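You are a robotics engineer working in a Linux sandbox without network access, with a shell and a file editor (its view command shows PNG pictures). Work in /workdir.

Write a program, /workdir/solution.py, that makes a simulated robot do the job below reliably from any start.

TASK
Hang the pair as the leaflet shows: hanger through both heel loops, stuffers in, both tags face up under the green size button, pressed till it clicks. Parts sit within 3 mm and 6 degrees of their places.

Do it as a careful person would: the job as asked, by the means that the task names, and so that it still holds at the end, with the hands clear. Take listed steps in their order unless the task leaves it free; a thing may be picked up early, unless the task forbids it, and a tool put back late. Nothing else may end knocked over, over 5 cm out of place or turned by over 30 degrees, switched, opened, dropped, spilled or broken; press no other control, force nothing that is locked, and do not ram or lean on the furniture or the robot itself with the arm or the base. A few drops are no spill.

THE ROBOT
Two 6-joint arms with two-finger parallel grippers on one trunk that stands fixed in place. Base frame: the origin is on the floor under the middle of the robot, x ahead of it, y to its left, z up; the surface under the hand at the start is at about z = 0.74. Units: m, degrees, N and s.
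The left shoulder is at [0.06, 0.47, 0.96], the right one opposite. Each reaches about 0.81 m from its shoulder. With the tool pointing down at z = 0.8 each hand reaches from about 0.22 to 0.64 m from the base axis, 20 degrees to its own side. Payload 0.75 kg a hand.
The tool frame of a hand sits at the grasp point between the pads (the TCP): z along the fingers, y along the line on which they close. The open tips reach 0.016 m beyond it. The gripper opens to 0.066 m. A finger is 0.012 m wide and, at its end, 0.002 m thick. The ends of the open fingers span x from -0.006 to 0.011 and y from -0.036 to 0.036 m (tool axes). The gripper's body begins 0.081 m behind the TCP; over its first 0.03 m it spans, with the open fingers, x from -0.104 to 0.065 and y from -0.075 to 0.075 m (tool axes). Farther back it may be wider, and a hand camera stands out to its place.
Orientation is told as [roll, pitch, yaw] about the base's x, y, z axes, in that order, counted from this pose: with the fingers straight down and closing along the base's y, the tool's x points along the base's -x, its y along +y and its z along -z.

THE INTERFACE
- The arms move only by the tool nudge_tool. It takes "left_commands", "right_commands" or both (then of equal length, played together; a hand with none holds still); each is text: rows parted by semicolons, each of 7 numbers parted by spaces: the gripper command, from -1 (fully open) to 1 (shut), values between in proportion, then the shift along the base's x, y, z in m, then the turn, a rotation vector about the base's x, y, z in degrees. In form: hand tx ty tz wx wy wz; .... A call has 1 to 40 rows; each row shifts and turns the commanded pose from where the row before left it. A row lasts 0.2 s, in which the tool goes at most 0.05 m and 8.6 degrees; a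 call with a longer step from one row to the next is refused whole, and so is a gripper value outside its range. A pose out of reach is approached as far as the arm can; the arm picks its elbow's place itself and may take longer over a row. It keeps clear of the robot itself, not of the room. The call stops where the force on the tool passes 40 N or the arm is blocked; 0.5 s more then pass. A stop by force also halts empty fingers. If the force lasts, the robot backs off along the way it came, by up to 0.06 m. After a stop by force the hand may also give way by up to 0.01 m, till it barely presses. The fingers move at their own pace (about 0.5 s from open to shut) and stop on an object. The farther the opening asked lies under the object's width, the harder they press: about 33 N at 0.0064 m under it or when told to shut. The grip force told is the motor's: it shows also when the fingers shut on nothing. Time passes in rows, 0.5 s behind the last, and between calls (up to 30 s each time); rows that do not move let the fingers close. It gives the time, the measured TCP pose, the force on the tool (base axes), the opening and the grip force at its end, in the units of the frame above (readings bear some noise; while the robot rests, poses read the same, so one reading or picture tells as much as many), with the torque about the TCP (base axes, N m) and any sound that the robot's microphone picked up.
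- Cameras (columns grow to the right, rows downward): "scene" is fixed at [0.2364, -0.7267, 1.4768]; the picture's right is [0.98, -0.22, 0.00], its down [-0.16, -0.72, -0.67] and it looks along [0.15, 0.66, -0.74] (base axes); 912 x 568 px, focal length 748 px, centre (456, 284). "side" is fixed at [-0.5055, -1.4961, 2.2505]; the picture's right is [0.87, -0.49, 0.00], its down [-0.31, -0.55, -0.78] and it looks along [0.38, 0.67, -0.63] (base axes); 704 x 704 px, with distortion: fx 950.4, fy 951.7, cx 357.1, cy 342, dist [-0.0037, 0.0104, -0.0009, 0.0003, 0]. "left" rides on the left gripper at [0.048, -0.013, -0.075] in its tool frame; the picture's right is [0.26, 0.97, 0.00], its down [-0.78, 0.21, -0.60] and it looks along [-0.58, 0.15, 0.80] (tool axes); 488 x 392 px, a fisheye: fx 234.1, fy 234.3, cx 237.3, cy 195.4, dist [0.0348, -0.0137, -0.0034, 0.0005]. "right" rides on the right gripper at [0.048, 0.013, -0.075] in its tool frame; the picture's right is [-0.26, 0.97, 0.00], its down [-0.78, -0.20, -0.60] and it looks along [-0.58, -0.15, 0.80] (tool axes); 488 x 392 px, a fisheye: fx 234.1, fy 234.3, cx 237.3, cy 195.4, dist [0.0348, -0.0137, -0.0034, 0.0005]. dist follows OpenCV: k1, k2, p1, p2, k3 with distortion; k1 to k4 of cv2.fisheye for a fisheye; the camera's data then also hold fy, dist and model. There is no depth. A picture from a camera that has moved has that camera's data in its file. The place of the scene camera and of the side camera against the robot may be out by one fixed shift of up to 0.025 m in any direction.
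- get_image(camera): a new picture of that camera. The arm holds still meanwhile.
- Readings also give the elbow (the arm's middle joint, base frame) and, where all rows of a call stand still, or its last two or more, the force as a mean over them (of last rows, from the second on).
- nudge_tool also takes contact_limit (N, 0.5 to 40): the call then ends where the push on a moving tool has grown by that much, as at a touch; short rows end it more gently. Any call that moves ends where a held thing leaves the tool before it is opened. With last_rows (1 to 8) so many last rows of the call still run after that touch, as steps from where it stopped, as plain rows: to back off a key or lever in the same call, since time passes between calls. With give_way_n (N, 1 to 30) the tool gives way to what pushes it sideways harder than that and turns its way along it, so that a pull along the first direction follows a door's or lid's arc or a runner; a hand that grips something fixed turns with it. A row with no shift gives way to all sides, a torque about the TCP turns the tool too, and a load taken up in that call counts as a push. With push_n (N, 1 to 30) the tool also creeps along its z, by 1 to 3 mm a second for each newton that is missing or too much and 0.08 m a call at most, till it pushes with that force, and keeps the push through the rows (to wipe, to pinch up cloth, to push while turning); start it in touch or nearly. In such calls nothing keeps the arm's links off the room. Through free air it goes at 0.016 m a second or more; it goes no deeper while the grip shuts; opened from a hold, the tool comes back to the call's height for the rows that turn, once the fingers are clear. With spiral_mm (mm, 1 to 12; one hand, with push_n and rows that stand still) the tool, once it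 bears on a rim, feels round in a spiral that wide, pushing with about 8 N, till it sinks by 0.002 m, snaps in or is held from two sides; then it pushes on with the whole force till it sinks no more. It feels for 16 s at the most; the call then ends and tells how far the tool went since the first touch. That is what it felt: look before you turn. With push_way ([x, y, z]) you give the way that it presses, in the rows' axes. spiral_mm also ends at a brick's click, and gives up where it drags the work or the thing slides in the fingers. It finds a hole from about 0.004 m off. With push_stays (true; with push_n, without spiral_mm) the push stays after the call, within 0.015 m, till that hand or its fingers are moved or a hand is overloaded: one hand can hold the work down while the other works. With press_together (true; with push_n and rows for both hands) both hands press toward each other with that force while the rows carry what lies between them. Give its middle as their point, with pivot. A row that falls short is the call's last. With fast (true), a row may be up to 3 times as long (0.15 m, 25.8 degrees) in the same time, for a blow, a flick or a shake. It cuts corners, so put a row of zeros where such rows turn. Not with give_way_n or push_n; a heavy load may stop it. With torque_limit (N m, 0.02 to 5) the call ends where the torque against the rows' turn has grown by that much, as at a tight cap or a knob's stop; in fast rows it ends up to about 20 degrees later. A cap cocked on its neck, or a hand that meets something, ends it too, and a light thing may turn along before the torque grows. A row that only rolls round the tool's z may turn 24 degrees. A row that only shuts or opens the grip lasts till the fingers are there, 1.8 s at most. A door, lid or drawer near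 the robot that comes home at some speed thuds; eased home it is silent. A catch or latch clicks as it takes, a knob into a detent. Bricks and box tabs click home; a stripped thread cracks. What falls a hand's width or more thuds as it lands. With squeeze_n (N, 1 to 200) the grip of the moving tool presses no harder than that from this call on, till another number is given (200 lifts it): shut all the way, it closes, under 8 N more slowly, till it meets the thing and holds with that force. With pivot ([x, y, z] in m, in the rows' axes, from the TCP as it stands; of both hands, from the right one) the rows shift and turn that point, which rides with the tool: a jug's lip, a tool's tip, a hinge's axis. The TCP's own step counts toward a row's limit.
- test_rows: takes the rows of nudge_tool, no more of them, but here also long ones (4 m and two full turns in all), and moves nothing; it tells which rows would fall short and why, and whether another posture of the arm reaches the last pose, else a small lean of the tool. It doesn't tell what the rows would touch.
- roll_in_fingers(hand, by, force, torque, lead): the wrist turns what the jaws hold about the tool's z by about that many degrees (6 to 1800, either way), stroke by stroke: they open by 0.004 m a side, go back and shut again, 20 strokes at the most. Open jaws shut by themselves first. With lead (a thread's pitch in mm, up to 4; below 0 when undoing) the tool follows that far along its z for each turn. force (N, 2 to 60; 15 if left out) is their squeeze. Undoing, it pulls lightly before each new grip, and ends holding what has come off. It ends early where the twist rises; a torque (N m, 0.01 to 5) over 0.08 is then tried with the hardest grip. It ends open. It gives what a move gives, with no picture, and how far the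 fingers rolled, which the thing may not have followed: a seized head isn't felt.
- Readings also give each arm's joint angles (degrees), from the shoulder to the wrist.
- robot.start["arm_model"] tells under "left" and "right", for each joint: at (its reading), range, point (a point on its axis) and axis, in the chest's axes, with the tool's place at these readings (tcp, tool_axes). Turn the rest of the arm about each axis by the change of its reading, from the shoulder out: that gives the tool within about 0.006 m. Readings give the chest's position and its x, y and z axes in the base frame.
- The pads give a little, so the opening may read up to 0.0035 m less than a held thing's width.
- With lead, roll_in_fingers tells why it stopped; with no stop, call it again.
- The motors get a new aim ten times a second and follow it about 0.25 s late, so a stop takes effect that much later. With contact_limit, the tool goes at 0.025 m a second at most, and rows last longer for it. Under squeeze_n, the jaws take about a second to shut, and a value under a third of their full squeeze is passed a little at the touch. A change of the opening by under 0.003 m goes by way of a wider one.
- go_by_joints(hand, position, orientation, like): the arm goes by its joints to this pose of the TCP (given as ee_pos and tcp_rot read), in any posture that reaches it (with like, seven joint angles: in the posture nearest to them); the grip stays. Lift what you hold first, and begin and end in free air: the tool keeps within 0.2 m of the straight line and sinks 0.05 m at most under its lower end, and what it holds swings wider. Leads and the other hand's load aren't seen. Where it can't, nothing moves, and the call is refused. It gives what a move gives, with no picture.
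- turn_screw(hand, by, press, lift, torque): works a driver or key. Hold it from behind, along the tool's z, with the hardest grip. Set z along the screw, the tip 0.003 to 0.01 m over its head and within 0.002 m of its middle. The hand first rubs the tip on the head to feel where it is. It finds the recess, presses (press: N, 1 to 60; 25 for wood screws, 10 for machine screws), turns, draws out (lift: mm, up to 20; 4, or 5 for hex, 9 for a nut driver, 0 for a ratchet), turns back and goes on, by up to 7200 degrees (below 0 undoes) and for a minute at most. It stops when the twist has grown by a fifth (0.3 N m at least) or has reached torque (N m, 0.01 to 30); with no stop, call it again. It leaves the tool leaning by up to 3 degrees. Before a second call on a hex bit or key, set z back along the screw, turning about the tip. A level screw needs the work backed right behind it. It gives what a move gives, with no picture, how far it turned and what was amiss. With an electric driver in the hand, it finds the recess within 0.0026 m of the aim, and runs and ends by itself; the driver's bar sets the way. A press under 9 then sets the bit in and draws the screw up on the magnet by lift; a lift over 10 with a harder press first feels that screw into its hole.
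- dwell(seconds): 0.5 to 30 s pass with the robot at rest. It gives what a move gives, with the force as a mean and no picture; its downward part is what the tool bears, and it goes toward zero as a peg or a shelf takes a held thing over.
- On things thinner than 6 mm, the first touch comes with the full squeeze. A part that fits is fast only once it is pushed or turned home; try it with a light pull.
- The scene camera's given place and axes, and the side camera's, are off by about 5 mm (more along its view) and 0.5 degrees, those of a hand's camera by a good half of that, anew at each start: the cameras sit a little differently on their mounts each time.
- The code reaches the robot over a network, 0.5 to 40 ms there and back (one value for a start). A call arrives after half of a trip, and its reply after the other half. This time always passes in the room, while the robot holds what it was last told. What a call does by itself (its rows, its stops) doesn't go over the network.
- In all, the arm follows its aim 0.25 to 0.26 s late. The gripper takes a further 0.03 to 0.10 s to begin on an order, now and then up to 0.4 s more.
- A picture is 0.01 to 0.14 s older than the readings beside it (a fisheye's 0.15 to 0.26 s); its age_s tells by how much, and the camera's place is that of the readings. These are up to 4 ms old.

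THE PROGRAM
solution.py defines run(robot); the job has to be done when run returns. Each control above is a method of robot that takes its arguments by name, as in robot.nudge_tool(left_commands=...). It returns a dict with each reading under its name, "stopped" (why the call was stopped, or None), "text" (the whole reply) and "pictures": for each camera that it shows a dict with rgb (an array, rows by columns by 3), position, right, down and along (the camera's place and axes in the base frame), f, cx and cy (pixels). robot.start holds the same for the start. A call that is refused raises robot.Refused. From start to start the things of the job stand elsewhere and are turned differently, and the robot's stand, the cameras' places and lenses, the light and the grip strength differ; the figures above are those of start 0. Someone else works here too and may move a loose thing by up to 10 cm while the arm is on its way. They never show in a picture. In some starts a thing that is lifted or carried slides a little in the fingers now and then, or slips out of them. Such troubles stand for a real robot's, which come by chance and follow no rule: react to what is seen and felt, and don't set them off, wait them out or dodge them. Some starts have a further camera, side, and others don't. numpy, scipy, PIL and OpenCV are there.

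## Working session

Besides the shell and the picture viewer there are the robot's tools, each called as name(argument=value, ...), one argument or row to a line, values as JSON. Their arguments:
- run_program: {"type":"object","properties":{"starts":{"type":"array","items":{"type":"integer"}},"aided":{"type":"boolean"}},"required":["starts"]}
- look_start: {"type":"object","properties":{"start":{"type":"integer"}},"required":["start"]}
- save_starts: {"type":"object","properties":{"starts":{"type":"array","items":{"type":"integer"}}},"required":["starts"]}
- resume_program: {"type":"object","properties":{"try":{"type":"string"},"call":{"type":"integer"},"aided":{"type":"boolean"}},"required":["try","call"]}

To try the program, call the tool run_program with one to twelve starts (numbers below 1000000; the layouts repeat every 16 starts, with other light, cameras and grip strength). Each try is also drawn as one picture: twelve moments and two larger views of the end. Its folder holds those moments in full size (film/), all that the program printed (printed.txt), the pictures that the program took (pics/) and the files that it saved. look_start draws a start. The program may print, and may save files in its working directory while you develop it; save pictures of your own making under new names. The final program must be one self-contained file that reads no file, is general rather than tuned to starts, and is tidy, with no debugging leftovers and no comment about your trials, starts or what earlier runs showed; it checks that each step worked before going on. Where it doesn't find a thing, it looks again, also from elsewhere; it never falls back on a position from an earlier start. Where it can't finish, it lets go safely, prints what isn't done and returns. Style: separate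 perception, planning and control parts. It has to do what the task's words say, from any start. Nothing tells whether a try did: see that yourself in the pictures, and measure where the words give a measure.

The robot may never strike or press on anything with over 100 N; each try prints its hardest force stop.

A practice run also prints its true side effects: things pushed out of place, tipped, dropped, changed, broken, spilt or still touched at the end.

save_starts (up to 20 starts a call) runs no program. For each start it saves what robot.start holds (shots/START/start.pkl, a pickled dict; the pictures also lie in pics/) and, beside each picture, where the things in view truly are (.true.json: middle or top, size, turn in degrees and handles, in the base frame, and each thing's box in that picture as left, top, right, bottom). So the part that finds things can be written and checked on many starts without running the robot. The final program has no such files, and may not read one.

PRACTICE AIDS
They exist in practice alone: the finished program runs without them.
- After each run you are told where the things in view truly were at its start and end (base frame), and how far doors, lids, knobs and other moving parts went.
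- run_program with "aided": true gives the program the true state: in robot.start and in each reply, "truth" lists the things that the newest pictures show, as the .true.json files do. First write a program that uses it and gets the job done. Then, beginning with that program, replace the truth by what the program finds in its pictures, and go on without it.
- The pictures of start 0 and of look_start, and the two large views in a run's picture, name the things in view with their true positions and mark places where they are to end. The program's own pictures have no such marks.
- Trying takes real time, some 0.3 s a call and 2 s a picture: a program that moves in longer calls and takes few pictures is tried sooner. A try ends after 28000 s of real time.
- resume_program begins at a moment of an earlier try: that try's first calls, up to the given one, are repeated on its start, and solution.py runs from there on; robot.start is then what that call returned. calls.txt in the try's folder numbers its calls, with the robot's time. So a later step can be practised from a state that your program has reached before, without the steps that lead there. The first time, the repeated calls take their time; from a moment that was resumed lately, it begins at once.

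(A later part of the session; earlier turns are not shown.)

```bash
cd /workdir && cat src/80_job.py
```

```text
# ======================================================================================
# Control: the job
# ======================================================================================

@dataclass
class Handling:
    """How a kind of part is handled; in newtons, millimetres and degrees."""
    squeeze: float
    spot: tuple             # the spot of the part whose place counts
    size: float             # turns count as they show this far from the spot
    drop: float = 0.0       # the height over its place at which it is let go
    slack: float = 1.0      # how much higher or lower will do
    tolerance: float = 1.0  # how exactly it is led in
    accuracy: float = 1.2   # how exactly it is held before it is let go
    limit: float = 2.4      # how exactly it has to lie then
    lean: float = 0.0       # how far it is tipped back on its way in, so that a toe does not drag


HANDLING = {HANGER: Handling(25, (0, 0, 0), 30, slack=2),
            BUTTON: Handling(25, (0, 0, 0), 20),
            STUFFER: Handling(12, (0, 0, 15), 30, drop=3.4, slack=1.5, tolerance=1.5, accuracy=0.9, limit=2.6),
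            **dict.fromkeys(SHOES, Handling(25, (40, 0, 55), 50, drop=1, tolerance=1.5, accuracy=1.1, limit=1.8,
                                            lean=3)),
            **dict.fromkeys(TAGS, Handling(12, (0, 0, 0), 25, drop=0.5, slack=5))}


class Job:
    """Works through the leaflet, looking after every move."""

    MOST_TRIES, MOST_CORRECTIONS = 16, 3
    ASKED_LIMIT, WIDEST_LIMIT = 3, 7

    def __init__(self, robot):
        self.robot, self.scene = robot, Scene(robot.start)
        self.arms = {hand: Arm(robot, self.scene, hand) for hand in HANDS}
        self.fixed_cameras = [name for name in self.scene.cameras if name not in HANDS]
        self.steps = leaflet_steps()
        self.planner = Planner(self.scene, self.steps)
        self.grasp = self.origin = self.hand_origin = None
        self.has_dropped = False

    # ---- looking ----

    def look(self, camera, *watched):
        picture = Picture(self.robot.get_image(camera=camera)["pictures"][camera])
        return self.scene.take_in(camera, picture, watched)

    def audit(self, camera, *watched, trusted=False):
        """Takes a picture.  A loose thing that seems gone from its place, or a watched one that shows
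        badly and is not trusted, is checked with the fixed cameras, and looked for anew unless they
        show it there."""
        sightings = self.look(camera, *watched)
        doubted = [thing for thing, sighting in sightings.items() if self.planner.is_loose(thing)
                   and (sighting.refuted or thing in watched and not (trusted or sighting.good or sighting.hidden))]
        others = [other for other in self.fixed_cameras if other != camera]
        for other in others:
            second = self.look(other) if doubted else {}
            doubted = [thing for thing in doubted if thing not in second or not second[thing].good]
        self.discover(doubted, others + [camera])
        return sightings

    def missing(self):
        """The things that are not found, but for those that lie on such a one."""
        return [thing for thing in self.scene.things
                if not thing.found and (thing.parent is None or thing.parent.found)]

    def discover(self, things, cameras):
        for thing in things:
            if self.scene.discover(thing, cameras) and thing.kind in SHOES:
                for camera in cameras:
                    self.weigh_side(camera, thing)

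    def weigh_side(self, camera, shoe):
        if not any(step.thing for step in self.steps if step.kind in SHOES):
            self.scene.weigh_side(camera, shoe)

    def survey(self):
        """Finds the things on a rough map of the table, which aligns the cameras for a true one."""
        cameras = self.fixed_cameras + list(HANDS)
        for camera in cameras:
            self.scene.take_in(camera, Picture(self.robot.start["pictures"][camera]))
        self.scene.map_table(cameras)
        self.discover(self.missing(), cameras)
        self.scene.table = TableMap()
        self.scene.map_table(cameras)
        for arm in self.arms.values():
            arm.hold_still()
        self.look_round()
        self.scene.map_table(self.fixed_cameras)

    def look_round(self):
        """Clears the fixed cameras' view and looks in their pictures for what is missing."""
        for arm in self.arms.values():
            self.park(arm)
        for camera in self.fixed_cameras:
            self.look(camera)
        self.discover(self.missing(), self.fixed_cameras)

    def inspect(self):
        """Looks whether a part that fell has struck others, and finds those anew."""
        self.has_dropped = False
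        self.look_round()
        parts = [thing for thing in self.scene.things if thing.found and thing.kind in GRASPS]
        looks = [self.look(camera, *parts) for camera in self.fixed_cameras]
        self.discover([part for part in parts if any(sightings[part].refuted for sightings in looks)
                       and not any(sightings[part].good for sightings in looks)], self.fixed_cameras)

    def look_over(self, spot):
        """Brings a hand's camera over a spot of the table, if one gets there, and looks for what is
        missing.  Returns that camera or None."""
        for hand in HANDS if spot[1] > 0 else HANDS[::-1]:
            arm = self.arms[hand]
            pose = lookout_pose(arm.tool, spot)
            if pose is not None and spot[0] > DECK_EDGE and free_path(self.scene, arm.tool, pose) is not None:
                self.give_way_to(arm)
                arm.travel(pose)
                self.audit(hand)
                self.discover(self.missing(), [hand])
                self.scene.map_table([hand])
                return hand
        return None

    def search(self, thing):
        """Looks for a thing from ever more places, first where it was last seen."""
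        last = thing.middle[:2]
        spots = [np.array([x, y]) for x in (0.3, 0.55) for y in (0.0, -0.3, 0.3, -0.55, 0.55)]
        thing.sought = True
        self.look_round()
        for spot in [last] + sorted(spots, key=lambda spot: np.linalg.norm(spot - last)):
            if not thing.found:
                self.look_over(spot)

    def find_missing(self, step):
        """Seeks what a step needs, and once whatever else is missing, as it may be in the way."""
        for thing in self.missing():
            needed = any(part.kind in (JIG, step.kind) for part in [thing] + self.scene.riders(thing))
            if not thing.found and (needed or not thing.sought):
                self.search(thing)

    # ---- moving ----

    def is_parked(self, arm):
        return arm.distance_to(parking_pose(arm.tool)) < 0.04

    def park(self, arm):
        if not self.is_parked(arm):
            arm.travel(parking_pose(arm.tool))

    def give_way_to(self, arm):
        for other in self.arms.values():
            if other is not arm:
                self.park(other)

    def steer(self, arm, aim, tolerance, check, focus=ON_FINGERTIPS):
        """Moves and looks in turns until the tool is at the pose that aim() gives."""
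        for patience in (1, 1.15, 1.3, 1.6, 2, 2.5):
            is_free = arm.reach(aim(), 0.8 * patience * tolerance, focus)
            check()
            if arm.distance_to(aim(), focus) < patience * tolerance:
                return
            if not is_free:
                break
        raise Setback("the %s hand does not get to its place" % arm.hand)

    # ---- picking ----

    def pick(self, arm, thing, grasp):
        kind, planned = thing.kind, {other: other.pose for other in self.scene.things if other.found}
        seen = []

        def aim(height):
            return lambda: raised(thing.pose @ grasp.pose, height)

        def check():
            seen.append(self.audit(arm.hand, thing, trusted=any(seen))[thing].good)
            for other, pose in planned.items():
                distance, turn, tilt = Goal(None, pose).miss(other)
                if not other.found or distance > 0.02 or max(turn, tilt) > 15 * DEG:
                    raise Surprise("the %s has moved" % other.name)

        above = apply(thing.pose, kind.hull)[:, 2].max() - apply(thing.pose @ grasp.pose, FINGERTIP)[2]
        arm.grip = 1 - 2 * grasp.opening / FULL_GAP
        arm.travel(aim(above + 0.04)())
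        thing.loosen(0.2 * thing.leeway() * (thing.parent is None))
        check()
        if not any(seen):
            arm.reach(aim(above + 0.02)(), 3 * MM)
            check()
        if not any(seen):
            self.find_fallen(arm, thing, thing.jolted())
            raise Setback("the hand's camera does not make out the %s" % thing.name)
        if kind in SHOES:
            self.weigh_side(arm.hand, thing)
            if thing.kind is not kind:
                raise Surprise("this is the other shoe")
        elif thing.may_be_reversed and (kind is BUTTON or kind is STUFFER and thing.has_toppled):
            if self.scene.weigh_ends(arm.hand, thing):
                raise Surprise("the %s lies the other way round" % thing.name)
        self.steer(arm, aim(min(above, 0.022) + 8 * MM), 1.8 * MM, check)
        self.steer(arm, aim(0), 1.2 * MM, check)
        if grasp.on_surface:
            arm.push_down(6)
        arm.shut(HANDLING[kind].squeeze)
        arm.held_gap = arm.tool.gap
        if abs(arm.tool.gap - grasp.width + 1.5 * MM) > 2.6 * MM + 0.08 * grasp.width:
            arm.open_to(grasp.opening)
            raise Setback("the grip on the %s is amiss" % thing.name)
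        self.grasp, self.origin, self.hand_origin = grasp, Goal(thing.parent, thing.local), arm.tool.pose
        thing.attach(arm.tool)
        thing.loosen(0.1 * thing.leeway())
        self.check_load(arm, thing)

    def check_load(self, arm, thing):
        """Measures how the part now sits in the fingers."""
        thing.loosen(0.003 * thing.leeway())
        if not arm.has_lost_its_load():
            sighting = self.look(arm.hand, thing)[thing]
            if sighting.convincing:
                return
            arm.shut(HANDLING[thing.kind].squeeze)
        if arm.has_lost_its_load() or not self.scene.refind_load(arm.tool, sighting.fit.merit) and sighting.refuted:
            raise Slip("the %s has slipped" % thing.name)

    # ---- placing ----

    def aim_on_the_way(self, thing, goal, shift):
        """Where the tool must be for a held part to be at a shift of a goal's approach."""
        return goal.off(shift) @ frame((0, 0, 0), rot_y(-HANDLING[thing.kind].lean * DEG)) @ inverse(thing.local)

    def bring(self, arm, thing, goal, check):
        """Leads a held part in by its approach and down to its place."""
        handling = HANDLING[thing.kind]
        focus = Focus(apply(thing.local, np.array(handling.spot) * MM), handling.size * MM)
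        tolerance, accuracy = np.array((handling.tolerance, handling.accuracy) if goal.base else (2, 2)) * MM
        leg = goal.leg_of(thing)
        if leg is None:
            arm.rise(0.025)
            check()
            arm.travel(self.aim_on_the_way(thing, goal, goal.approach[0]))
            check()
            slide, turn, tilt = Goal(arm.tool, inverse(self.grasp.pose)).miss(thing)
            has_slid = slide > 4 * MM or max(turn, tilt) > 5 * DEG
            if has_slid and np.isinf(self.planner.placing_cost(thing, goal.track())).any():
                raise Slip("the %s sits too crooked in the fingers" % thing.name)
        for shift in goal.approach[leg or 1:]:
            self.steer(arm, lambda: self.aim_on_the_way(thing, goal, shift), tolerance, check, focus)
        arm.reach(goal.off(handling.drop * MM * UP) @ inverse(thing.local), 0.7 * accuracy, focus, tries=4, learn=False)
        check()

    def back_out(self, arm, thing, goal):
        """Leads a part that is on its way in back along that way."""
        for shift in goal.approach[goal.leg_of(thing) or 0:0:-1]:
            way = goal.base.pose[:3, :3] @ (shift - goal.shift_of(thing))
            arm.reach(shifted(arm.tool.pose, way), 2 * MM, tries=3)

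    def put(self, arm, thing, goal):
        """Brings a part to its place, anew until it sits well.  A stuffer does not follow a shoe that it nudges."""
        handling, hanger = HANDLING[thing.kind], self.scene.one(HANGER)
        presses, touched = thing.kind is BUTTON and goal.base, hanger if thing.kind in SHOES else goal.base
        if thing.kind is STUFFER and goal.base:
            goal = goal.fixed_to(self.scene.one(JIG))

        def check():
            if goal.base and thing is not hanger:
                self.scene.jostle(touched)
            self.check_load(arm, thing)

        for allowed in ((handling.accuracy if goal.base else 3) + np.array([0, 0.2, 0.5, 0.8, 1.2])) * MM:
            try:
                self.bring(arm, thing, goal, check)
                offset = goal.offset(thing) - handling.drop * MM * UP
                if presses:
                    self.press(arm, thing, offset)
                elif np.linalg.norm(offset[:2]) < allowed and abs(offset[2]) < allowed + handling.slack * MM:
                    return
            except Slip:
                raise
            except Setback:
                arm.shut(handling.squeeze)
                check()
            if presses and self.scene.latched:
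                return self.square_up(arm, hanger)
        raise Setback("the %s does not go home" % thing.name)

    def press(self, arm, thing, offset):
        """Presses the button, if it sits on the stud, ever harder until it has clicked."""
        for force in range(8, 33, 6) if offset[2] < 10 * MM or self.scene.latched else ():
            arm.push_down(force)
            if self.scene.latched:
                break
        arm.push_down(0)
        self.check_load(arm, thing)

    def square_up(self, arm, hanger):
        """Turns the hanger, by the button on its stud, to the middle of its play on the pins."""
        for _ in range(6):
            self.scene.jostle(hanger)
            self.look(arm.hand, hanger)
            turn = yaw_of(inverse(self.scene.one(JIG).pose) @ hanger.pose)
            if abs(turn) < DEG:
                break
            turn_back = hanger.pose @ flat(0, 0, 0, -turn) @ inverse(hanger.pose)
            arm.reach(turn_back @ arm.tool.pose, 0, tries=1, learn=False)

    def let_go(self, arm, thing, goal, opening):
        arm.open_to(opening)
        thing.settle(goal.base, goal.local)
        arm.rise(apply(thing.pose, thing.kind.hull)[:, 2].max() - apply(arm.tool.pose, FINGERTIP)[2] + 0.02)
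        sighting = self.look(arm.hand, thing)[thing]
        if not sighting.good and not sighting.hidden:
            self.find_fallen(arm, thing, thing.jolted())

    def carry_out(self, carry, step):
        arm, thing, goal = self.arms[carry.tool.hand], carry.thing, carry.goal
        self.give_way_to(arm)
        self.pick(arm, thing, carry.grasp)
        step.thing = None
        for other in self.steps:
            if other.kind is thing.kind and goal.base is None:
                self.back_out(arm, thing, other.planned_goal(self.scene))
        if thing.kind is BUTTON:
            self.scene.latched = False
        self.put(arm, thing, goal)
        self.let_go(arm, thing, goal, carry.grasp.opening)

    # ---- setbacks ----

    def find_fallen(self, arm, thing, leads):
        """Looks for a part that has not stayed where it was, first at these leads."""
        self.scene.lose(thing)
        thing.leads += leads
        cameras = [arm.hand] + self.fixed_cameras
        for camera in cameras:
            self.look(camera)
        self.discover([thing], cameras)

    def give_up_load(self, arm, thing, places):
        """Opens a hand that holds its part badly or not at all, and looks where that has gone."""
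        leads = [(place.base, place.local) for place in places if np.linalg.norm(place.offset(thing)[:2]) < 0.04]
        arm.open_to(min(FULL_GAP, arm.tool.gap + 0.012))
        self.scene.lose(thing)
        self.has_dropped = True
        arm.rise(0.05)
        arm.open_to(0.05)
        self.find_fallen(arm, thing, leads)

    def unload(self, arm, thing, step):
        """Sets down what a hand still holds: where it is, if that is its place or where it came
        from; else on a free place; else with the hand back where it took hold."""
        arm.shut(HANDLING[thing.kind].squeeze)
        places = [step.goal(self.scene)] * (thing.kind is step.kind) + [self.origin]
        if arm.has_lost_its_load():
            return self.give_up_load(arm, thing, places)
        fast = thing.kind is BUTTON and self.scene.latched
        goal = next((place for place in places if fast or place.miss(thing)[0] < 5 * MM), None)
        if goal is None:
            self.back_out(arm, thing, places[0])
            goal = self.planner.resting_place(thing)
            if goal is None:
                arm.rise(0.025)
                arm.travel(raised(self.hand_origin, 0.04))
                arm.reach(raised(self.hand_origin, 3 * MM), 2 * MM, tries=2, learn=False)
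                return self.give_up_load(arm, thing, places)
            self.bring(arm, thing, goal, lambda: self.look(arm.hand, thing))
        self.let_go(arm, thing, goal, min(FULL_GAP, arm.tool.gap + 0.012))

    def recover(self, step):
        """Gets the hands empty and clear."""
        for arm in self.arms.values():
            for tries_left in (4, 3, 2, 1):
                try:
                    load = self.scene.load_of(arm.tool)
                    if load and tries_left > 1:
                        self.unload(arm, load, step)
                    elif load:
                        self.give_up_load(arm, load, [step.goal(self.scene)])
                    if not self.is_parked(arm):
                        arm.rise(0.04)
                    break
                except Setback:
                    arm.hold_still()

    # ---- the steps ----

    def is_done(self, step):
        """The limit widens once a step has been corrected or later ones are under way."""
        if step.corrections == self.MOST_CORRECTIONS:
            return step.is_within(self.scene, self.WIDEST_LIMIT)
        if any(later.tries for later in self.steps[self.steps.index(step) + 1:]):
            return step.is_within(self.scene, self.ASKED_LIMIT)
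        limit = HANDLING[step.kind].limit
        return step.is_within(self.scene, (limit + self.ASKED_LIMIT) / 2 if step.corrections else limit)

    def next_step(self):
        self.planner.take_stock()
        return next((step for step in self.steps if not self.is_done(step)), None)

    def advance(self, step):
        """Makes one carry toward a step."""
        if self.has_dropped:
            self.inspect()
        self.audit("scene")
        self.find_missing(step)
        if step is not self.next_step():
            return
        things = [thing for thing in self.planner.candidates(step) if thing.found]
        carry = self.planner.next_carry(step, things) if things and self.scene.one(JIG).found else None
        if carry is None:
            step.tries += self.MOST_TRIES // 4
            for thing in things:
                self.look_over(thing.middle[:2])
                self.look_over(step.goal(self.scene).pose[:2, 3])
            raise Setback("no hand can bring the %s" % step.kind.name)
        try:
            self.carry_out(carry, step)
        except Setback as setback:
            self.planner.failures += [] if isinstance(setback, Surprise) else [carry]
            raise

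    def work(self):
        """Always turns to the first step that is not done, until none is left or one will not go."""
        while True:
            step = self.next_step()
            if step is None or step.tries >= self.MOST_TRIES:
                return
            is_correction = step.is_within(self.scene, self.WIDEST_LIMIT)
            try:
                self.advance(step)
            except Setback:
                self.recover(step)
            step.tries, step.corrections = step.tries + 1, step.corrections + is_correction

    def do(self):
        for stage in (self.survey, self.work, self.look_round):
            try:
                stage()
            except Setback:
                self.recover(self.steps[0])
        undone = [step.kind.name for step in self.steps if not step.is_within(self.scene, self.ASKED_LIMIT)]
        print("Not done: " + ", ".join(undone) if undone else "The pair is hung.")


def run(robot):
    Job(robot).do()
```

```bash
cd /workdir && cat src/25_parts.py && cat dev/cmp.py && sed -n 95,130p dev/debug.py
```

```text
# ======================================================================================
# Models: the parts (millimetres)
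# ======================================================================================

def finger_mesh(side, material, grow=0.0):
    """One finger in the tool frame, with its tip at y = 0."""
    sections = [(15.0, -1.4, 8.7, 0.0, 1.4), (-38.3, -20.7, 19.2, 5.4, 24.8),
                (-46.1, -23.5, 26.2, 6.2, 26.3), (-50.2, -25.0, 27.5, 6.6, 26.3),
                (-58.6, -28.1, 24.0, 7.4, 26.3)]
    rings = [level([(back - grow, side * (inner - grow)), (front + grow, side * (inner - grow)),
                    (front + grow, side * (outer + grow)), (back - grow, side * (outer + grow))], z)
             for z, back, front, inner, outer in sections]
    rings[0][:, 2] += grow
    return Mesh([loft(rings, material), box(-24, 26, side * 3, side * 26, -90, -53, "unknown")])


def hand_mesh():
    """The gripper's rail, its rear housing, the camera and the wrist, in the tool frame."""
    return Mesh([box(-36, 26, -76, 76, -108, -81, "unknown"), box(-116, -36, -28, 28, -140, -90, "unknown"),
                 box(26, 66, -25, 25, -102, -72, "unknown"), box(-45, 38, -38, 38, -235, -104, "unknown")])


def jig_mesh():
    """Origin on the table under the middle of the pins, x toward the shoes."""
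    base = [(-92, -60), (-2.4, -60), (-2.4, 60), (-92, 60)]
    lofts = [loft([level(base, 0), level(base, 5.3)], ["unknown", "table", "metal"]),
             box(-71.6, -12.6, -19.4, 19.4, 5.3, 62, "blue"),
             box(-82, 6.7, -24, 24, 62, 70, "white")]
    for side in (-1, 1):
        lofts += [box(-41, -15.3, side * 24.2, side * 50, 62, 74, "white"),
                  turned(0, side * 13, [(2.6, 70.01), (2.6, 78), (1.2, 81)], "steel", 10)]
    return Mesh(lofts)


def hanger_mesh():
    """Origin under the plate between its holes, x toward the bar."""
    plate = np.array([(17, 0), (17, 13), (17, 22.1), (8, 22.1), (3, 22.1), (-6, 22.1), (-9.3, 17.4),
                      (-12.7, 12.8), (-16, 8.1), (-16, 0), (-3.5, 0), (3.5, 0)])
    hole = np.roll(oval(0, 13, 3.15, size=12), 1, axis=0)
    hook = [(-56 - 13 * math.sin(a), 13 * math.cos(a) - 13) for a in np.linspace(0, math.pi, 9)]
    lofts = [prism(mirrored([(-16, 8.1), (-38, 8.1), (-44, 2.5)]), 0, 4, "black"),
             tube([(18, -60, 2), (18, 60, 2)], 1.9, "black"),
             tube(level([(-43, 0)] + hook + [(-50.2, -26)], 2), 1.9, "black", size=6),
             turned(-28.1, 0, [(3.4, 4), (3.4, 14.4), (1.6, 18)], "black", 10)]
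    for side in (-1, 1):
        lofts += [pierced(plate * (1, side), hole * (1, side), 0, 4, "black"),
                  turned(18, side * 60, [(1.9, 0.7), (1.9, 6.2)], "black", 8)]
    return Mesh(lofts)


def tag_mesh(material):
    """Origin under the hole, the tail toward -x."""
    outline = mirrored([(9.2, 4), (9.2, 17.8), (7, 20), (0, 20), (-12, 20), (-46.7, 20), (-48.9, 17.8)])
    lofts = [pierced(outline, oval(0, 0, 4.3, size=14), 0, 1, material)]
    if material == "kraft":
        lofts.append(prism(oval(-24.8, 0, 13.3, size=20), 1, 1.05, "print"))
    else:
        lofts.append(box(-31, -21, -13.5, 13.5, 1, 1.05, "steel"))
    return Mesh(lofts)


def rest_mesh():
    """The board with the pedestals of the tags and the hanger."""
    return Mesh([box(-39.8, 39.8, -130, 130, 0, 7.7, "wood"), box(-20, 20, -45, -25, 7.7, 22, "wood"),
                 box(-20, 20, -110, -90, 7.7, 22, "wood"), box(-36, 30, 57, 73, 7.7, 22, "wood")])


def button_mesh(side, top):
    """Origin under the middle, where the hole is."""
    return Mesh([turned(0, 0, [(3.4, 0), (9.3, 0), (9.3, 15.4), (8.5, 16)], ["bore", top, side, top, top])])


def stuffer_mesh():
    """Origin under the middle, x along the longer width."""
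    profile = [(3.5, 0), (0, 4.2), (0, 57), (1.3, 61.3), (4.9, 64)]
    return Mesh([loft([level(oval(0, 0, 19.8 - inset, 15.4 - inset, 2.38, 20), z)
                       for inset, z in profile], "pulp")])


# The left shoe's skin: rings from the sole up over the collar and down to the insole.  A row
# holds a ring's Fourier terms: x in cos 0..3, sin 1..2; y in sin 1..4, cos 0..2; z in cos 0..4.
SHOE_X = [(88.5, 83.1, 1.4, -1.5, -0.5, -0.3), (86.7, 84.0, 1.7, 1.0, -1.3, -0.1),
          (88.3, 82.4, -0.2, 0.3, -0.6, 0.1), (86.2, 77.9, -0.3, 2.1, -1.1, 0.3),
          (69.3, 67.1, 2.4, -1.7, -0.5, 0.3), (57.2, 48.0, -1.1, 0.6, 0.4, -0.1),
          (47.2, 38.0, 0.6, -2.0, 0.0, -0.4), (44.4, 37.1, -0.8, -1.6, -0.9, -0.3),
          (42.7, 34.4, 0.8, -1.1, 0.2, -0.2), (44.9, 30.0, 2.3, 0.9, 0.1, 0.3),
          (48.0, 31.5, 0.0, -1.5, 0.0, 0.0)]
SHOE_Y = [(32.7, 6.1, 5.7, -1.6, -1.0, 0.7, 0.8), (38.3, 2.5, 7.1, -1.7, 0.2, -0.4, -1.2),
          (36.1, 2.0, 6.6, -2.2, 0.3, -0.6, -1.1), (34.9, 1.1, 5.0, -2.9, 0.0, -0.3, -1.6),
          (34.1, 3.5, 5.7, 1.0, 0.3, 0.2, -1.1), (29.8, 2.1, 7.9, 0.8, 0.1, -0.1, -0.2),
          (28.1, -0.7, 0.8, -0.6, 0.2, 0.2, 0.2), (28.5, 0.5, 1.1, 0.2, -0.1, 0.3, -0.1),
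          (23.3, 1.4, 1.1, 0.2, -0.1, -0.2, 0.3), (21.2, 0.9, 2.2, 0.4, -0.3, 0.0, -0.2),
          (21.6, 0.0, 2.4, 0.0, 0.0, 0.0, 0.0)]
SHOE_Z = [(3.2, 4.6, 1.6, 0.2, 0.2), (5.7, 2.3, 2.9, 1.8, 1.0), (19.5, -2.5, 3.1, 1.2, 0.1),
          (30.2, -3.0, 7.8, -2.8, -2.7), (39.4, 2.1, 3.7, 0.0, 0.4), (60.8, -1.6, -2.0, -2.4, 0.8),
          (66.6, 5.0, 7.2, -1.3, -2.0), (68.5, 6.9, 9.5, 1.0, -1.7), (73.7, 3.7, 7.1, 1.4, -1.3),
          (69.6, 4.3, 8.1, 0.9, -0.7), (20.0, 0.0, 0.0, 0.0, 0.0)]
SHOE_LOOP = [(4.9, 43.6), (4.1, 60.6), (-3.5, 67.6), (-6.4, 70.4), (-7.1, 77.0), (-2.6, 82.2),
             (3.4, 81.6), (6.6, 77.4), (7.7, 69.6), (8.4, 58.1)]
SHOE_STRAP = [(93.0, -30.5, 35.2), (92.6, -30.6, 60.3), (93.7, -18.1, 73.2), (96.6, 0.9, 75.1),
              (94.2, 20.6, 71.5), (91.6, 32.2, 59.2), (91.9, 34.9, 37.1)]
HEEL_LOOP = 72 * MM * UP


def shoe_mesh(side):
    """Origin on the table under the heel loop, x toward the toe; side is 1 for the left shoe."""
    size = 28
    angles = np.outer(np.arange(5), np.arange(size)) * 2 * math.pi / size
    cos, sin = np.cos(angles), np.sin(angles)
    rings = np.stack([SHOE_X @ np.r_[cos[:4], sin[1:3]], side * (SHOE_Y @ np.r_[sin[1:], cos[:3]]),
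                      SHOE_Z @ cos], axis=-1)

    def heel(width, rear, front, border=1):
        return [rear if k < width else "unknown" if k < width + border else front
                for k in np.abs(np.arange(size) + 0.5 - size / 2)]

    collar = heel(10, "purple", "cloth")
    skin = loft(rings, ["unknown", "sole", "sole", heel(4, "purple", "cloth", 3), "cloth", "cloth", "cloth",
                        collar, collar, collar, heel(10, "lining", "unknown"), "lining"])
    path = np.array(SHOE_LOOP)
    out = unit(np.gradient(path, axis=0)) @ [[0, 0.5], [-0.5, 0]]
    loop = loft([[(a[0], -4.8, a[1]), (a[0], 4.8, a[1]), (b[0], 4.8, b[1]), (b[0], -4.8, b[1])]
                 for a, b in zip(path + out, path - out)], "cloth")
    path = np.array(SHOE_STRAP) * (1, side, 1)
    out = unit((path - (0, 0, 30)) * (0, 1, 1))
    half = 9 * ((1, 0, 0) - 0.38 * out * np.maximum(out[:, 2:], 0.3))
    strap = loft(np.stack([path - half, path + half, path + half - 5 * out, path - half - 5 * out], 1), "cloth")
    return Mesh([skin, loop, strap])


@dataclass(eq=False)
class Kind:
    """A sort of thing: its shape, the materials to look for, the turn after which it looks the
    same, how far the shape may be off the real one, how high its axis is if it lies on its broad or
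    on its narrow side, and how much less well than others it stands out from the table."""
    name: str
    mesh: Mesh
    colours: tuple
    period: float = 2 * math.pi
    roughness: float = 0.25 * MM
    lying_heights: tuple = ()
    faintness: float = 0.0
    skin: np.ndarray = field(init=False)
    hull: np.ndarray = field(init=False)

    def __post_init__(self):
        self.skin = self.mesh.surface(1.5 * MM)
        self.hull = self.mesh.surface(max(4 * MM, self.mesh.radius / 12))

    def wears(self, labels):
        """Which of these materials are its colours."""
        return np.isin(labels, [MATERIAL[colour] for colour in self.colours])

    def stances(self):
        """The poses in which it rests on a level surface, each with the turn that leaves its outline alike."""
        lying = [frame(height * UP, turn(math.pi / 2)) for height, turn in zip(self.lying_heights, (rot_x, rot_y))]
        return [(np.eye(4), self.period)] + [(stance, math.pi) for stance in lying]

    def reversal(self):
        """The half turn about its middle that swaps its head and its foot."""
        return frame(2 * self.mesh.centre[2] * UP, rot_y(math.pi))


ROUND = 1e-6
JIG = Kind("jig", jig_mesh(), ("blue", "white", "metal"), roughness=0.35 * MM)
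REST = Kind("rest", rest_mesh(), ("wood", "kraft"), roughness=0.5 * MM)
HANGER = Kind("hanger", hanger_mesh(), ("black",))
KRAFT_TAG = Kind("kraft tag", tag_mesh("kraft"), ("kraft",))
BARCODE_TAG = Kind("barcode tag", tag_mesh("white"), ("white",))
LEFT_SHOE, RIGHT_SHOE = (Kind(name, shoe_mesh(side), ("cloth", "purple", "lining"), roughness=0.5 * MM, faintness=0.08)
                         for name, side in (("left shoe", 1), ("right shoe", -1)))
STUFFER = Kind("stuffer", stuffer_mesh(), ("pulp",), period=math.pi, lying_heights=(15.4 * MM, 19.8 * MM))
BUTTON = Kind("green button", button_mesh("green", "lit green"), ("green", "lit green"), period=ROUND,
              lying_heights=(9.3 * MM,), faintness=0.11)
OTHER_BUTTONS = [Kind(colour + " button", button_mesh(colour, colour), (colour,), period=ROUND)
                 for colour in ("yellow", "red")]
SHOES, TAGS = (LEFT_SHOE, RIGHT_SHOE), (KRAFT_TAG, BARCODE_TAG)

FINGERS = [finger_mesh(side, "black") for side in (-1, 1)]
FINGER_MASKS = [finger_mesh(side, "unknown", grow=0.5) for side in (-1, 1)]
HAND = hand_mesh()
# The rail of the fingers, which covers the foot of the hand camera's picture.
RAIL_MASK = Mesh([box(-40, -34, -300, 300, -110, -56.5, "unknown")])

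# The robot's own deck, which overhangs the table.
DECK_EDGE, DECK_TOP = 0.18, 0.835
DECK = Mesh([box(-200, DECK_EDGE / MM, -600, 600, 785, DECK_TOP / MM, "unknown")])


def place(x, y, z, yaw=0):
    """A level pose given in millimetres and degrees."""
    return flat(x * MM, y * MM, z * MM, yaw * DEG)


# Where the rest offers its parts.
ON_REST = {HANGER: place(17.1, 65, 22), KRAFT_TAG: place(20, -35.3, 22), BARCODE_TAG: place(20, -100.3, 22)}


from tl import *
def restore(run,i,when='after'):
    d=pickle.load(open(f'/workdir/runs/{run}/st/{i:03d}.pkl','rb')); st=d[when]
    n=int(run.split('start')[1].split('_')[0])
    base=shot(n%16); base=dict(base); P=dict(base['pictures'])
    if 'side' in st['cams'] and 'side' not in P: P['side']=P['scene']
    base['pictures']={c:P[c] for c in ['left','right']+[c for c in st['cams'] if c not in HANDS]}
    sc=Scene(base); K={k.name:k for k in [v for v in S.__dict__.values() if isinstance(v,Kind)]+OTHER_BUTTONS}
    fr=sc.belief.frames
    for f,x in zip(fr,st['frames']):
        for k,v in x.items():
            if k=='parent': f.parent=None if v is None else fr[v]
            elif k=='kind':
                if v: f.kind=K[v]
            else: setattr(f,k,v)
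    sc.belief.covariance=st['cov'].copy()
    a=sc.table.bare; un=lambda b: np.unpackbits(b)[:a.size].reshape(a.shape)
    sc.table.bare=un(st['bare']).astype(bool)
    sc.table.strange=[(e,un(c)) for e,c in st['strange']] if isinstance(st['strange'],list) else [(np.array([0,0,2.]),un(st['strange']))]
    sc.table.plain=(cv2.dilate(np.uint8(sc.table.support()), np.ones((11, 11))) > 0) & (sc.table.heights() == TABLE_Z)
    data=dict(d['data']); data['rgb']=cv2.imdecode(data['rgb'],1); pic=Picture(data); sc.pictures[d['camera']]=pic
    return sc,d,pic
def overlay(sc,cam,scale=2,things=None):
    pic=sc.pictures[cam]; im=cv2.resize(pic.rgb,None,fx=scale,fy=scale,interpolation=cv2.INTER_CUBIC)
    for t in things or sc.things:
        if not t.found: continue
        v=sc.view(cam,[t]); P=inverse(sc.cameras[cam].pose)@t.pose
        try: o=v.outline(t.kind.mesh,P)
        except Exception as e: continue
        if not len(o): continue
        o.scan(4); r,wt=o.matches(P,1.3)
        for p,w in zip((o.pixels+.5)*scale-.5,wt): cv2.circle(im,(int(p[0]*16),int(p[1]*16)),16,(255,255,0) if w>0.3 else (255,0,0),-1,cv2.LINE_AA,4)
    return im
if __name__=='__main__':
    run=sys.argv[1]
    if sys.argv[2]=='v':
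        ims=[]
        for i in sys.argv[3:]:
            raw=i.endswith('r'); sc,d,pic=restore(run,int(i.rstrip('r')))
            s=2 if d['camera'] in HANDS else 1.07 if d['camera']=='scene' else 1.1
            im=cv2.resize(pic.rgb,None,fx=s,fy=s,interpolation=cv2.INTER_CUBIC) if raw else overlay(sc,d['camera'],s)
            c=np.zeros((784,976,3),np.uint8); c[:im.shape[0],:im.shape[1]]=im[:784,:976]; cv2.putText(c,i,(5,25),0,.9,(255,255,255),2); ims.append(c)
        if len(ims)>1 and len(ims)%2: ims.append(0*ims[0])
        im=ims[0] if len(ims)==1 else np.vstack([np.hstack(ims[k:k+2]) for k in range(0,len(ims),2)])
        cv2.imwrite('/workdir/v/o.png',im[...,::-1]); sys.exit()
    for i in sys.argv[2:]:
        sc,d,pic=restore(run,int(i)); T=d['truth']
        if isinstance(T,dict): T=T['things']
        print('pic',i,d['camera'],'jig',np.round(sc.one(JIG).pose[:3,3]/MM,1),'%.1f'%(yaw_of(sc.one(JIG).pose)/DEG))
        for t in sc.things:
            c=[x for x in T or [] if x['name']==NAME.get(t.name)]
            if not c: continue
            m=apply(t.pose,[CEN.get(NAME[t.name],0)*MM,0,0]); x=min(c,key=lambda x:np.linalg.norm(np.array(x['centre'][:2])-m[:2]))
            if np.linalg.norm(np.array(x['centre'][:2])-m[:2])<.12: print('  %-12s est'%t.name,np.round(m/MM,1),'%.1f'%(yaw_of(t.pose)/DEG),'true',np.round(np.array(x['centre'][:2])/MM),x['foot_top_z'][0],x['yaw']+90)
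    @_wrap(Job, 'square_up')
    def _(old, s, arm, h):
        old(s, arm, h); _log('  SQUARED %.1f' % (yaw_of(inverse(s.scene.one(JIG).pose) @ h.pose) / DEG))
    @_wrap(Job, 'advance')
    def _(old, s, step):
        try: old(s, step)
        except Setback as e: _log('SETBACK', step.kind.name, ':', e); raise
    @_wrap(Job, 'unload')
    def _(old, s, arm, thing, step):
        _log('UNLOAD', thing.name)
        try: old(s, arm, thing, step)
        except Setback as e: _log('UNLOADFAIL', e); raise
    @_wrap(Scene, 'weigh_ends')
    def _(old, s, cam, t):
        r = old(s, cam, t); _log('  ENDS', t.name, r); return r
    @_wrap(Scene, 'refind_load')
    def _(old, s, tool, m):
        r = old(s, tool, m); _log('  REFIND', r); return r
    if _ONLY:
        _ls = leaflet_steps
        leaflet_steps = lambda: [x for i, x in enumerate(_ls()) if i in _ONLY]
    if _RESUME:
        def run(robot):
            st = _pk.load(open('/workdir/runs/%s/st/%03d.pkl' % _RESUME, 'rb'))['after']
            rep = robot.r.dwell(seconds=0.5); start = dict(rep); start['pictures'] = {c: robot.r.get_image(camera=c)['pictures'][c] for c in st['cams']}
            robot.start = start; _ST['clock'] = rep['clock']; _ST['last'] = rep
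            job = Job(robot); sc = job.scene; fr = sc.belief.frames
            for f, x in zip(fr, st['frames']):
                for k, v in x.items():
                    if k == 'parent': f.parent = None if v is None else fr[v]
                    elif k == 'kind':
                        if v: f.kind = _KINDS[v]
                    else: setattr(f, k, v)
            sc.belief.covariance = st['cov'].copy(); a = sc.table.bare; un = lambda b: np.unpackbits(b)[:a.size].reshape(a.shape)
            sc.table.bare = un(st['bare']).astype(bool); sc.table.strange = [(e, un(c)) for e, c in st['strange']]; sc.table._mark_plain()
            for c in st['cams']: sc.pictures[c] = Picture(start['pictures'][c])
```

```bash
cd /workdir && grep -n "centre" src/20_mesh.py | head; grep -n "def rot_z\|def rot_y\|def frame\|def flat" -A4 src/00_head.py | head -50; cat dev/tl.py; grep -n "DROP\|DISC\|ENDS\|SETBACK\|CARRY" runs/043_start2003/log.txt | head -60
```

```text
37:        self.centre = (self.vertices.min(0) + self.vertices.max(0)) / 2
38:        self.radius = np.linalg.norm(self.vertices - self.centre, axis=1).max()
55:        points = points[np.argsort(-np.linalg.norm(points - self.centre, axis=1))]
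49:def rot_y(a):
50-    c, s = math.cos(a), math.sin(a)
51-    return np.array([[c, 0, s], [0, 1, 0], [-s, 0, c]])
52-
53-
54:def rot_z(a):
55-    c, s = math.cos(a), math.sin(a)
56-    return np.array([[c, -s, 0], [s, c, 0], [0, 0, 1]])
57-
58-
59:def frame(position=(0, 0, 0), rotation=None):
60-    pose = np.eye(4)
61-    pose[:3, 3] = position
62-    if rotation is not None:
63-        pose[:3, :3] = rotation
--
67:def flat(x, y, z=0.0, yaw=0.0):
68-    """A level pose."""
69-    return frame((x, y, z), rot_z(yaw))
70-
71-
import sys,time,pickle,json,glob; sys.path.insert(0,'/workdir/dev')
import lib
S=lib.load('98'); globals().update({k:v for k,v in S.__dict__.items() if not k.startswith('__')})
from mont import pics,montage
np.set_printoptions(suppress=True,linewidth=200,precision=2)
def shot(n): return pickle.load(open(f'/workdir/shots/{n}/start.pkl','rb'))
def truth(n):
    T={}
    for f in glob.glob(f'/workdir/shots/{n}/pics/*.true.json'):
        for t in json.load(open(f))['things']: T[t['name'],tuple(t['centre'])]=t
    return list(T.values())
CEN={'light blue trainer':82.3,'studded hanger':-25.7,'kraft tag':-19.9,'barcode tag':-19.9}
NAME={'left shoe':'light blue trainer','right shoe':'light blue trainer','hanger':'studded hanger','kraft tag':'kraft tag','barcode tag':'barcode tag','stuffer':'pulp stuffer','rest':'tag rest','green button':'green size button','yellow button':'yellow size button','red button':'red size button'}
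def tpose(t): return flat(*t['centre'][:2],t['foot_top_z'][0],(t['yaw']+90)*DEG)@flat(-CEN.get(t['name'],0)*MM,0)
def draw(scene,cam,pic,things=None,scale=1.5,crop=None):
    im=cv2.resize(pic.rgb,None,fx=scale,fy=scale,interpolation=cv2.INTER_CUBIC)
    for t in things or scene.things:
        if not t.found: continue
        v=scene.view(cam,pic,[t]); P=inverse(scene.cameras[cam].pose)@t.pose
        try: o=v.outline(t.kind.mesh,P)
        except Exception as e: print('draw',t.name,e); continue
        if not len(o): continue
        o.scan(4); r,wt=o.matches(P,1.3)
        for p,w in zip((o.pixels+.5)*scale-.5,wt): cv2.circle(im,(int(p[0]*16),int(p[1]*16)),16,(255,255,0) if w>0.3 else (255,0,0),-1,cv2.LINE_AA,4)
    return im
def loadscene(n):
    sc=pickle.load(open(f'/tmp/scene{n}.pkl','rb')) if isinstance(n,int) else n
    K={k.name:k for k in [v for v in S.__dict__.values() if isinstance(v,Kind)]+OTHER_BUTTONS}
    for t in sc.things: t.kind=K[t.kind.name]
    return sc
15:  21.7 CARRY hanger right final tip [-28.   0.   9.] lean 30b roll 0 cost 3.8 from [300. 137. 762.] 14 to [ 383. -147.  810.] 0 call 9
33:  43.7    TEXT TESTDROP row 7 of 20 at [0.3215, 0.0353, 0.8673] ['heard: thud']
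35:  44.5   BRINGFAIL the right arm was stopped: TESTDROP row 7 of 20 at [0.3215, 0.0353, 0.8673]
37:  45.6 SETBACK hanger : the hanger has slipped
52:  70.3 CARRY hanger right final tip [-28.   0.   8.] lean 20c roll 0 cost 2.3 from [327.  96. 749.] 15 to [ 382. -149.  810.] 0 call 38
85: 104.7 CARRY right shoe right aside tip [64.  0. 48.] lean 15c roll 0 cost 2.9 from [ 430. -155.  740.] -80 to [ 410. -285.  740.] -67 call 63
115: 136.7 CARRY left shoe right final tip [64.  0. 48.] lean 15b roll 0 cost 0.9 from [ 367. -385.  740.] -129 to [ 399. -106.  740.] 0 call 85
160: 182.5 CARRY right shoe right final tip [64.  0. 48.] lean 0b roll 0 cost 0.4 from [ 409. -284.  740.] -67 to [ 399. -191.  740.] 0 call 116
175: 203.2    TEXT TESTDROP row 13 of 26 at [0.4554, -0.263, 0.929] ['heard: thud']
177: 204.0   BRINGFAIL the right arm was stopped: TESTDROP row 13 of 26 at [0.4554, -0.263, 0.929]
179: 206.7 SETBACK right shoe : the right shoe has slipped
196: 222.7 CARRY right shoe right final tip [64.  0. 48.] lean 20b roll 0 cost 1.0 from [ 406. -263.  740.] -47 to [ 399. -192.  740.] 0 call 145
239: 264.2 CARRY stuffer right final tip [ 0.  0. 52.] lean 10b roll 0 cost 0.7 from [ 256. -246.  740.] 107 to [ 444. -106.  763.] -179 call 174
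255: 282.7    TEXT TESTDROP row 2 of 26 at [0.2548, -0.2373, 0.8932] []
257: 283.5   BRINGFAIL the right arm was stopped: TESTDROP row 2 of 26 at [0.2548, -0.2373, 0.8932]
259: 286.4 SETBACK stuffer : the stuffer has slipped
276: 298.0 CARRY stuffer right final tip [ 0.  0. 52.] lean 10b roll 0 cost 0.8 from [ 255. -245.  740.] 105 to [ 444. -106.  763.] 1 call 203
316: 351.4 CARRY stuffer right aside tip [ 0.  0. 52.] lean 35c roll 0 cost 3.8 from [ 624. -230.  740.] 103 to [ 535. -285.  740.] 158 call 237
347: 390.2 CARRY stuffer right final tip [ 0.  0. 52.] lean 10b roll 0 cost 0.6 from [ 535. -283.  740.] 158 to [ 444. -192.  764.] -180 call 262
383: 424.6 CARRY kraft tag right final tip [-36.   0.  -3.] lean 10c roll 0 cost 3.0 from [324.  37. 762.] 14 to [ 352. -150.  813.] -90 call 288
419: 464.9 CARRY barcode tag right final tip [-41.   0.  -3.] lean 0b roll 0 cost 2.5 from [339. -26. 762.] 14 to [ 352. -150.  814.] 90 call 316
434: 486.8    TEXT TESTDROP row 18 of 24 at [0.3548, -0.1855, 0.8764] []
436: 487.6   BRINGFAIL the right arm was stopped: TESTDROP row 18 of 24 at [0.3548, -0.1855, 0.8764]
438: 491.1 SETBACK barcode tag : the barcode tag has slipped
455: 508.4 CARRY barcode tag right final tip [-41.   0.  -3.] lean 15c roll 0 cost 7.4 from [ 351. -159.  832.] -100 to [ 352. -150.  814.] 90 call 345
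467: 523.7 SETBACK barcode tag : the barcode tag has moved
470: 535.0 CARRY barcode tag right final tip [-41.   0.  -3.] lean 0b roll 0 cost 2.9 from [ 344. -170.  823.] -97 to [ 352. -149.  814.] 90 call 356
483: 544.0 SETBACK barcode tag : the barcode tag has moved
486: 550.2 CARRY barcode tag right final tip [-41.   0.  -3.] lean 0b roll 0 cost 6.7 from [ 316. -130.  809.] 94 to [ 352. -149.  814.] 90 call 367
539: 618.4 SETBACK barcode tag : the grip on the barcode tag is amiss
542: 621.3 CARRY barcode tag right final tip [-36.   0.   3.] lean 10c roll 0 cost 15.4 from [ 316. -128.  809.] 91 to [ 353. -149.  814.] 90 call 422
581: 681.0 SETBACK barcode tag : the barcode tag has slipped
598: 699.7 CARRY kraft tag right final tip [-36.   0.   2.] lean 0b roll 0 cost 10.2 from [ 351. -146.  814.] -105 to [ 351. -147.  814.] -90 call 475
641: 747.2 CARRY barcode tag right final tip [-41.   0.  -3.] lean 20b roll 0 cost 4.2 from [ 338. -183.  817.] -78 to [ 350. -147.  815.] 90 call 507
652: 761.2 SETBACK barcode tag : the grip on the barcode tag is amiss
655: 763.3 CARRY barcode tag right final tip [-41.   0.  -3.] lean 20c roll 0 cost 4.5 from [ 341. -183.  816.] -73 to [ 350. -147.  815.] 90 call 518
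677: 786.3 SETBACK barcode tag : the grip on the barcode tag is amiss
680: 788.4 CARRY barcode tag right final tip [-41.   0.  -3.] lean 30c roll 0 cost 7.0 from [ 337. -192.  815.] -72 to [ 350. -147.  815.] 90 call 541
693: 812.5 SETBACK barcode tag : the grip on the barcode tag is amiss
696: 814.6 CARRY barcode tag right final tip [-41.   0.  -3.] lean 40b roll 0 cost 5.5 from [ 333. -178.  814.] -72 to [ 351. -147.  815.] 90 call 556
746: 872.8 CARRY green button left final tip [0. 0. 8.] lean 35c roll 0 cost 5.3 from [509. 100. 740.] -3 to [ 351. -146.  816.] -60 call 597
```

```bash
cd /workdir && grep -il "DISC.*tag" runs/0{3[5-9],4*}*/log.txt | while read f; do echo $f; grep -n "DISC.*tag" $f | head -8; done; sed -n 1,60p dev/debug.py
```

```text
runs/036_start1044/log.txt
runs/041_start2000/log.txt
runs/041_start2001/log.txt
runs/041_start2006/log.txt
runs/041_start2009/log.txt
runs/041_start2012/log.txt
runs/043_start2002/log.txt
runs/043_start2003/log.txt
runs/043_start2008/log.txt
runs/043_start2009/log.txt
runs/043_start2010/log.txt
runs/043_start2013/log.txt


# ---------------- development hooks (not part of the final file) ----------------
import pickle as _pk, time as _tm, traceback as _tb, sys as _sys
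np.set_printoptions(suppress=True, linewidth=200, precision=2)
_ONLY = None
_DROP = []
_RESUME = None
_RNG = np.random.default_rng(int(re.findall(r"\d+", os.getcwd() + "0")[-1]))
_LOG = open('log.txt', 'w') if __name__ != 'sol' else None
_ST = {'clock': 0.0, 'pic': 0, 'call': 0, 'truth': None}
_KINDS = {k.name: k for k in [v for v in list(globals().values()) if isinstance(v, Kind)] + OTHER_BUTTONS}
def _log(*a):
    print('%6.1f' % _ST['clock'], *a, file=_LOG, flush=True)
class _Proxy:
    def __init__(s, r): s.r = r; s.start = r.start; s.Refused = r.Refused
    def nudge_tool(s, **k):
        drop = _ST.pop('drop', None)
        if drop:
            key = drop + '_commands'; rows = k[key].split('; '); n = _RNG.integers(2, max(3, len(rows) - 4)); g = max(-1, 1 - 2 * (_ST['last'][drop + '_finger_gap'] + 0.008) / FULL_GAP)
            k[key] = '; '.join(rows[:n] + ['%.3f ' % g + r.split(' ', 1)[1] for r in rows[n:n + 3]])
            rep = dict(s.r.nudge_tool(**k)); rep['stopped'] = 'TESTDROP row %d of %d at %s' % (n, len(rows), rep[drop + '_ee_pos'])
        else: rep = s.r.nudge_tool(**k)
        _ST['x'] = 0; _ST['clock'] = rep['clock']; _ST['call'] += 1; _ST['last'] = rep
        extra = [l[:160] for l in rep['text'].split('\n') if l and not l.startswith(('left', 'right', 'clock', 'chest', 'taken', 'stops so far', 'stopped in'))]
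        if extra or rep['stopped']: _log('   TEXT', rep['stopped'], extra)
        return rep
    def go_by_joints(s, **k):
        _ST['call'] += 1
        try: rep = s.r.go_by_joints(**k)
        except s.Refused as e: _log('   GOREFUSED', str(e)[:150]); raise
        _ST['clock'] = rep['clock']; _ST['last'] = rep
        if rep['stopped']: _log('   GOSTOP', rep['stopped'])
        return rep
    def get_image(s, **k):
        rep = s.r.get_image(**k); _ST['pic'] += 1; _ST['call'] += 1; _ST['data'] = rep['pictures'][k['camera']]; _ST['truth'] = rep.get('truth'); return rep
def _state(sc):
    fr = sc.belief.frames
    return dict(cov=np.float32(sc.belief.covariance) if False else sc.belief.covariance.copy(), frames=[dict(local=f.local, parent=fr.index(f.parent) if f.parent is not None else None,
        **{k: getattr(f, k) for k in ('readings', 'offsets', 'gap', 'found', 'leftness', 'finger_fits', 'finger_looks', 'may_be_reversed') if hasattr(f, k)}, kind=f.kind.name if hasattr(f, 'kind') else None) for f in fr],
        bare=np.packbits(sc.table.bare), strange=[(e, np.packbits(c)) for e, c in sc.table.strange], cams=list(sc.cameras))
def _wrap(cls, name):
    def deco(fn):
        old = getattr(cls, name)
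        setattr(cls, name, lambda s, *a, **k: fn(old, s, *a, **k))
    return deco
_CEN = {'light blue trainer': 82.3, 'studded hanger': -25.7, 'kraft tag': -19.9, 'barcode tag': -19.9}
if _LOG:
    os.makedirs('st', exist_ok=True)
    @_wrap(Job, 'look')
    def _(old, s, camera, *watched):
        before = _state(s.scene); t0 = _tm.process_time(); out = old(s, camera, *watched); d = dict(_ST['data'])
        d['rgb'] = cv2.imencode('.png', d['rgb'])[1]
        _pk.dump(dict(before=before, after=_state(s.scene), camera=camera, data=d, truth=_ST['truth'], watched=[s.scene.things.index(t) for t in watched]), open('st/%03d.pkl' % _ST['pic'], 'wb'))
        _log('  pic', _ST['pic'], 'call', _ST['call'], camera, '%.1fs' % (_tm.process_time() - t0), ' '.join('%s%s:%.2f/%d/%.0f%s' % ('*' * (t in watched), t.name[:3], x.fit.merit, x.fit.count, x.fit.surprise, '' if x.good else '!!' if x.refuted else '!') for t, x in out.items() if x.fit.count or t in watched))
        for t in watched:
            if t.kind is HANGER and not t.held and t.parent: _log('     hanger', t.local[:3, 3] / MM, '%.1f' % (yaw_of(t.local) / DEG))
            if t.held:
                g = s.__dict__.get('_grasp'); e = twist_between(inverse(g.pose), t.local); tip = FINGERTIP - t.local[:3, 3]
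                _log('     in hand', (e[:3] + np.cross(e[3:], tip)) / MM, e[3:] / DEG, 'gap %.1f' % (t.parent.gap / MM))
```

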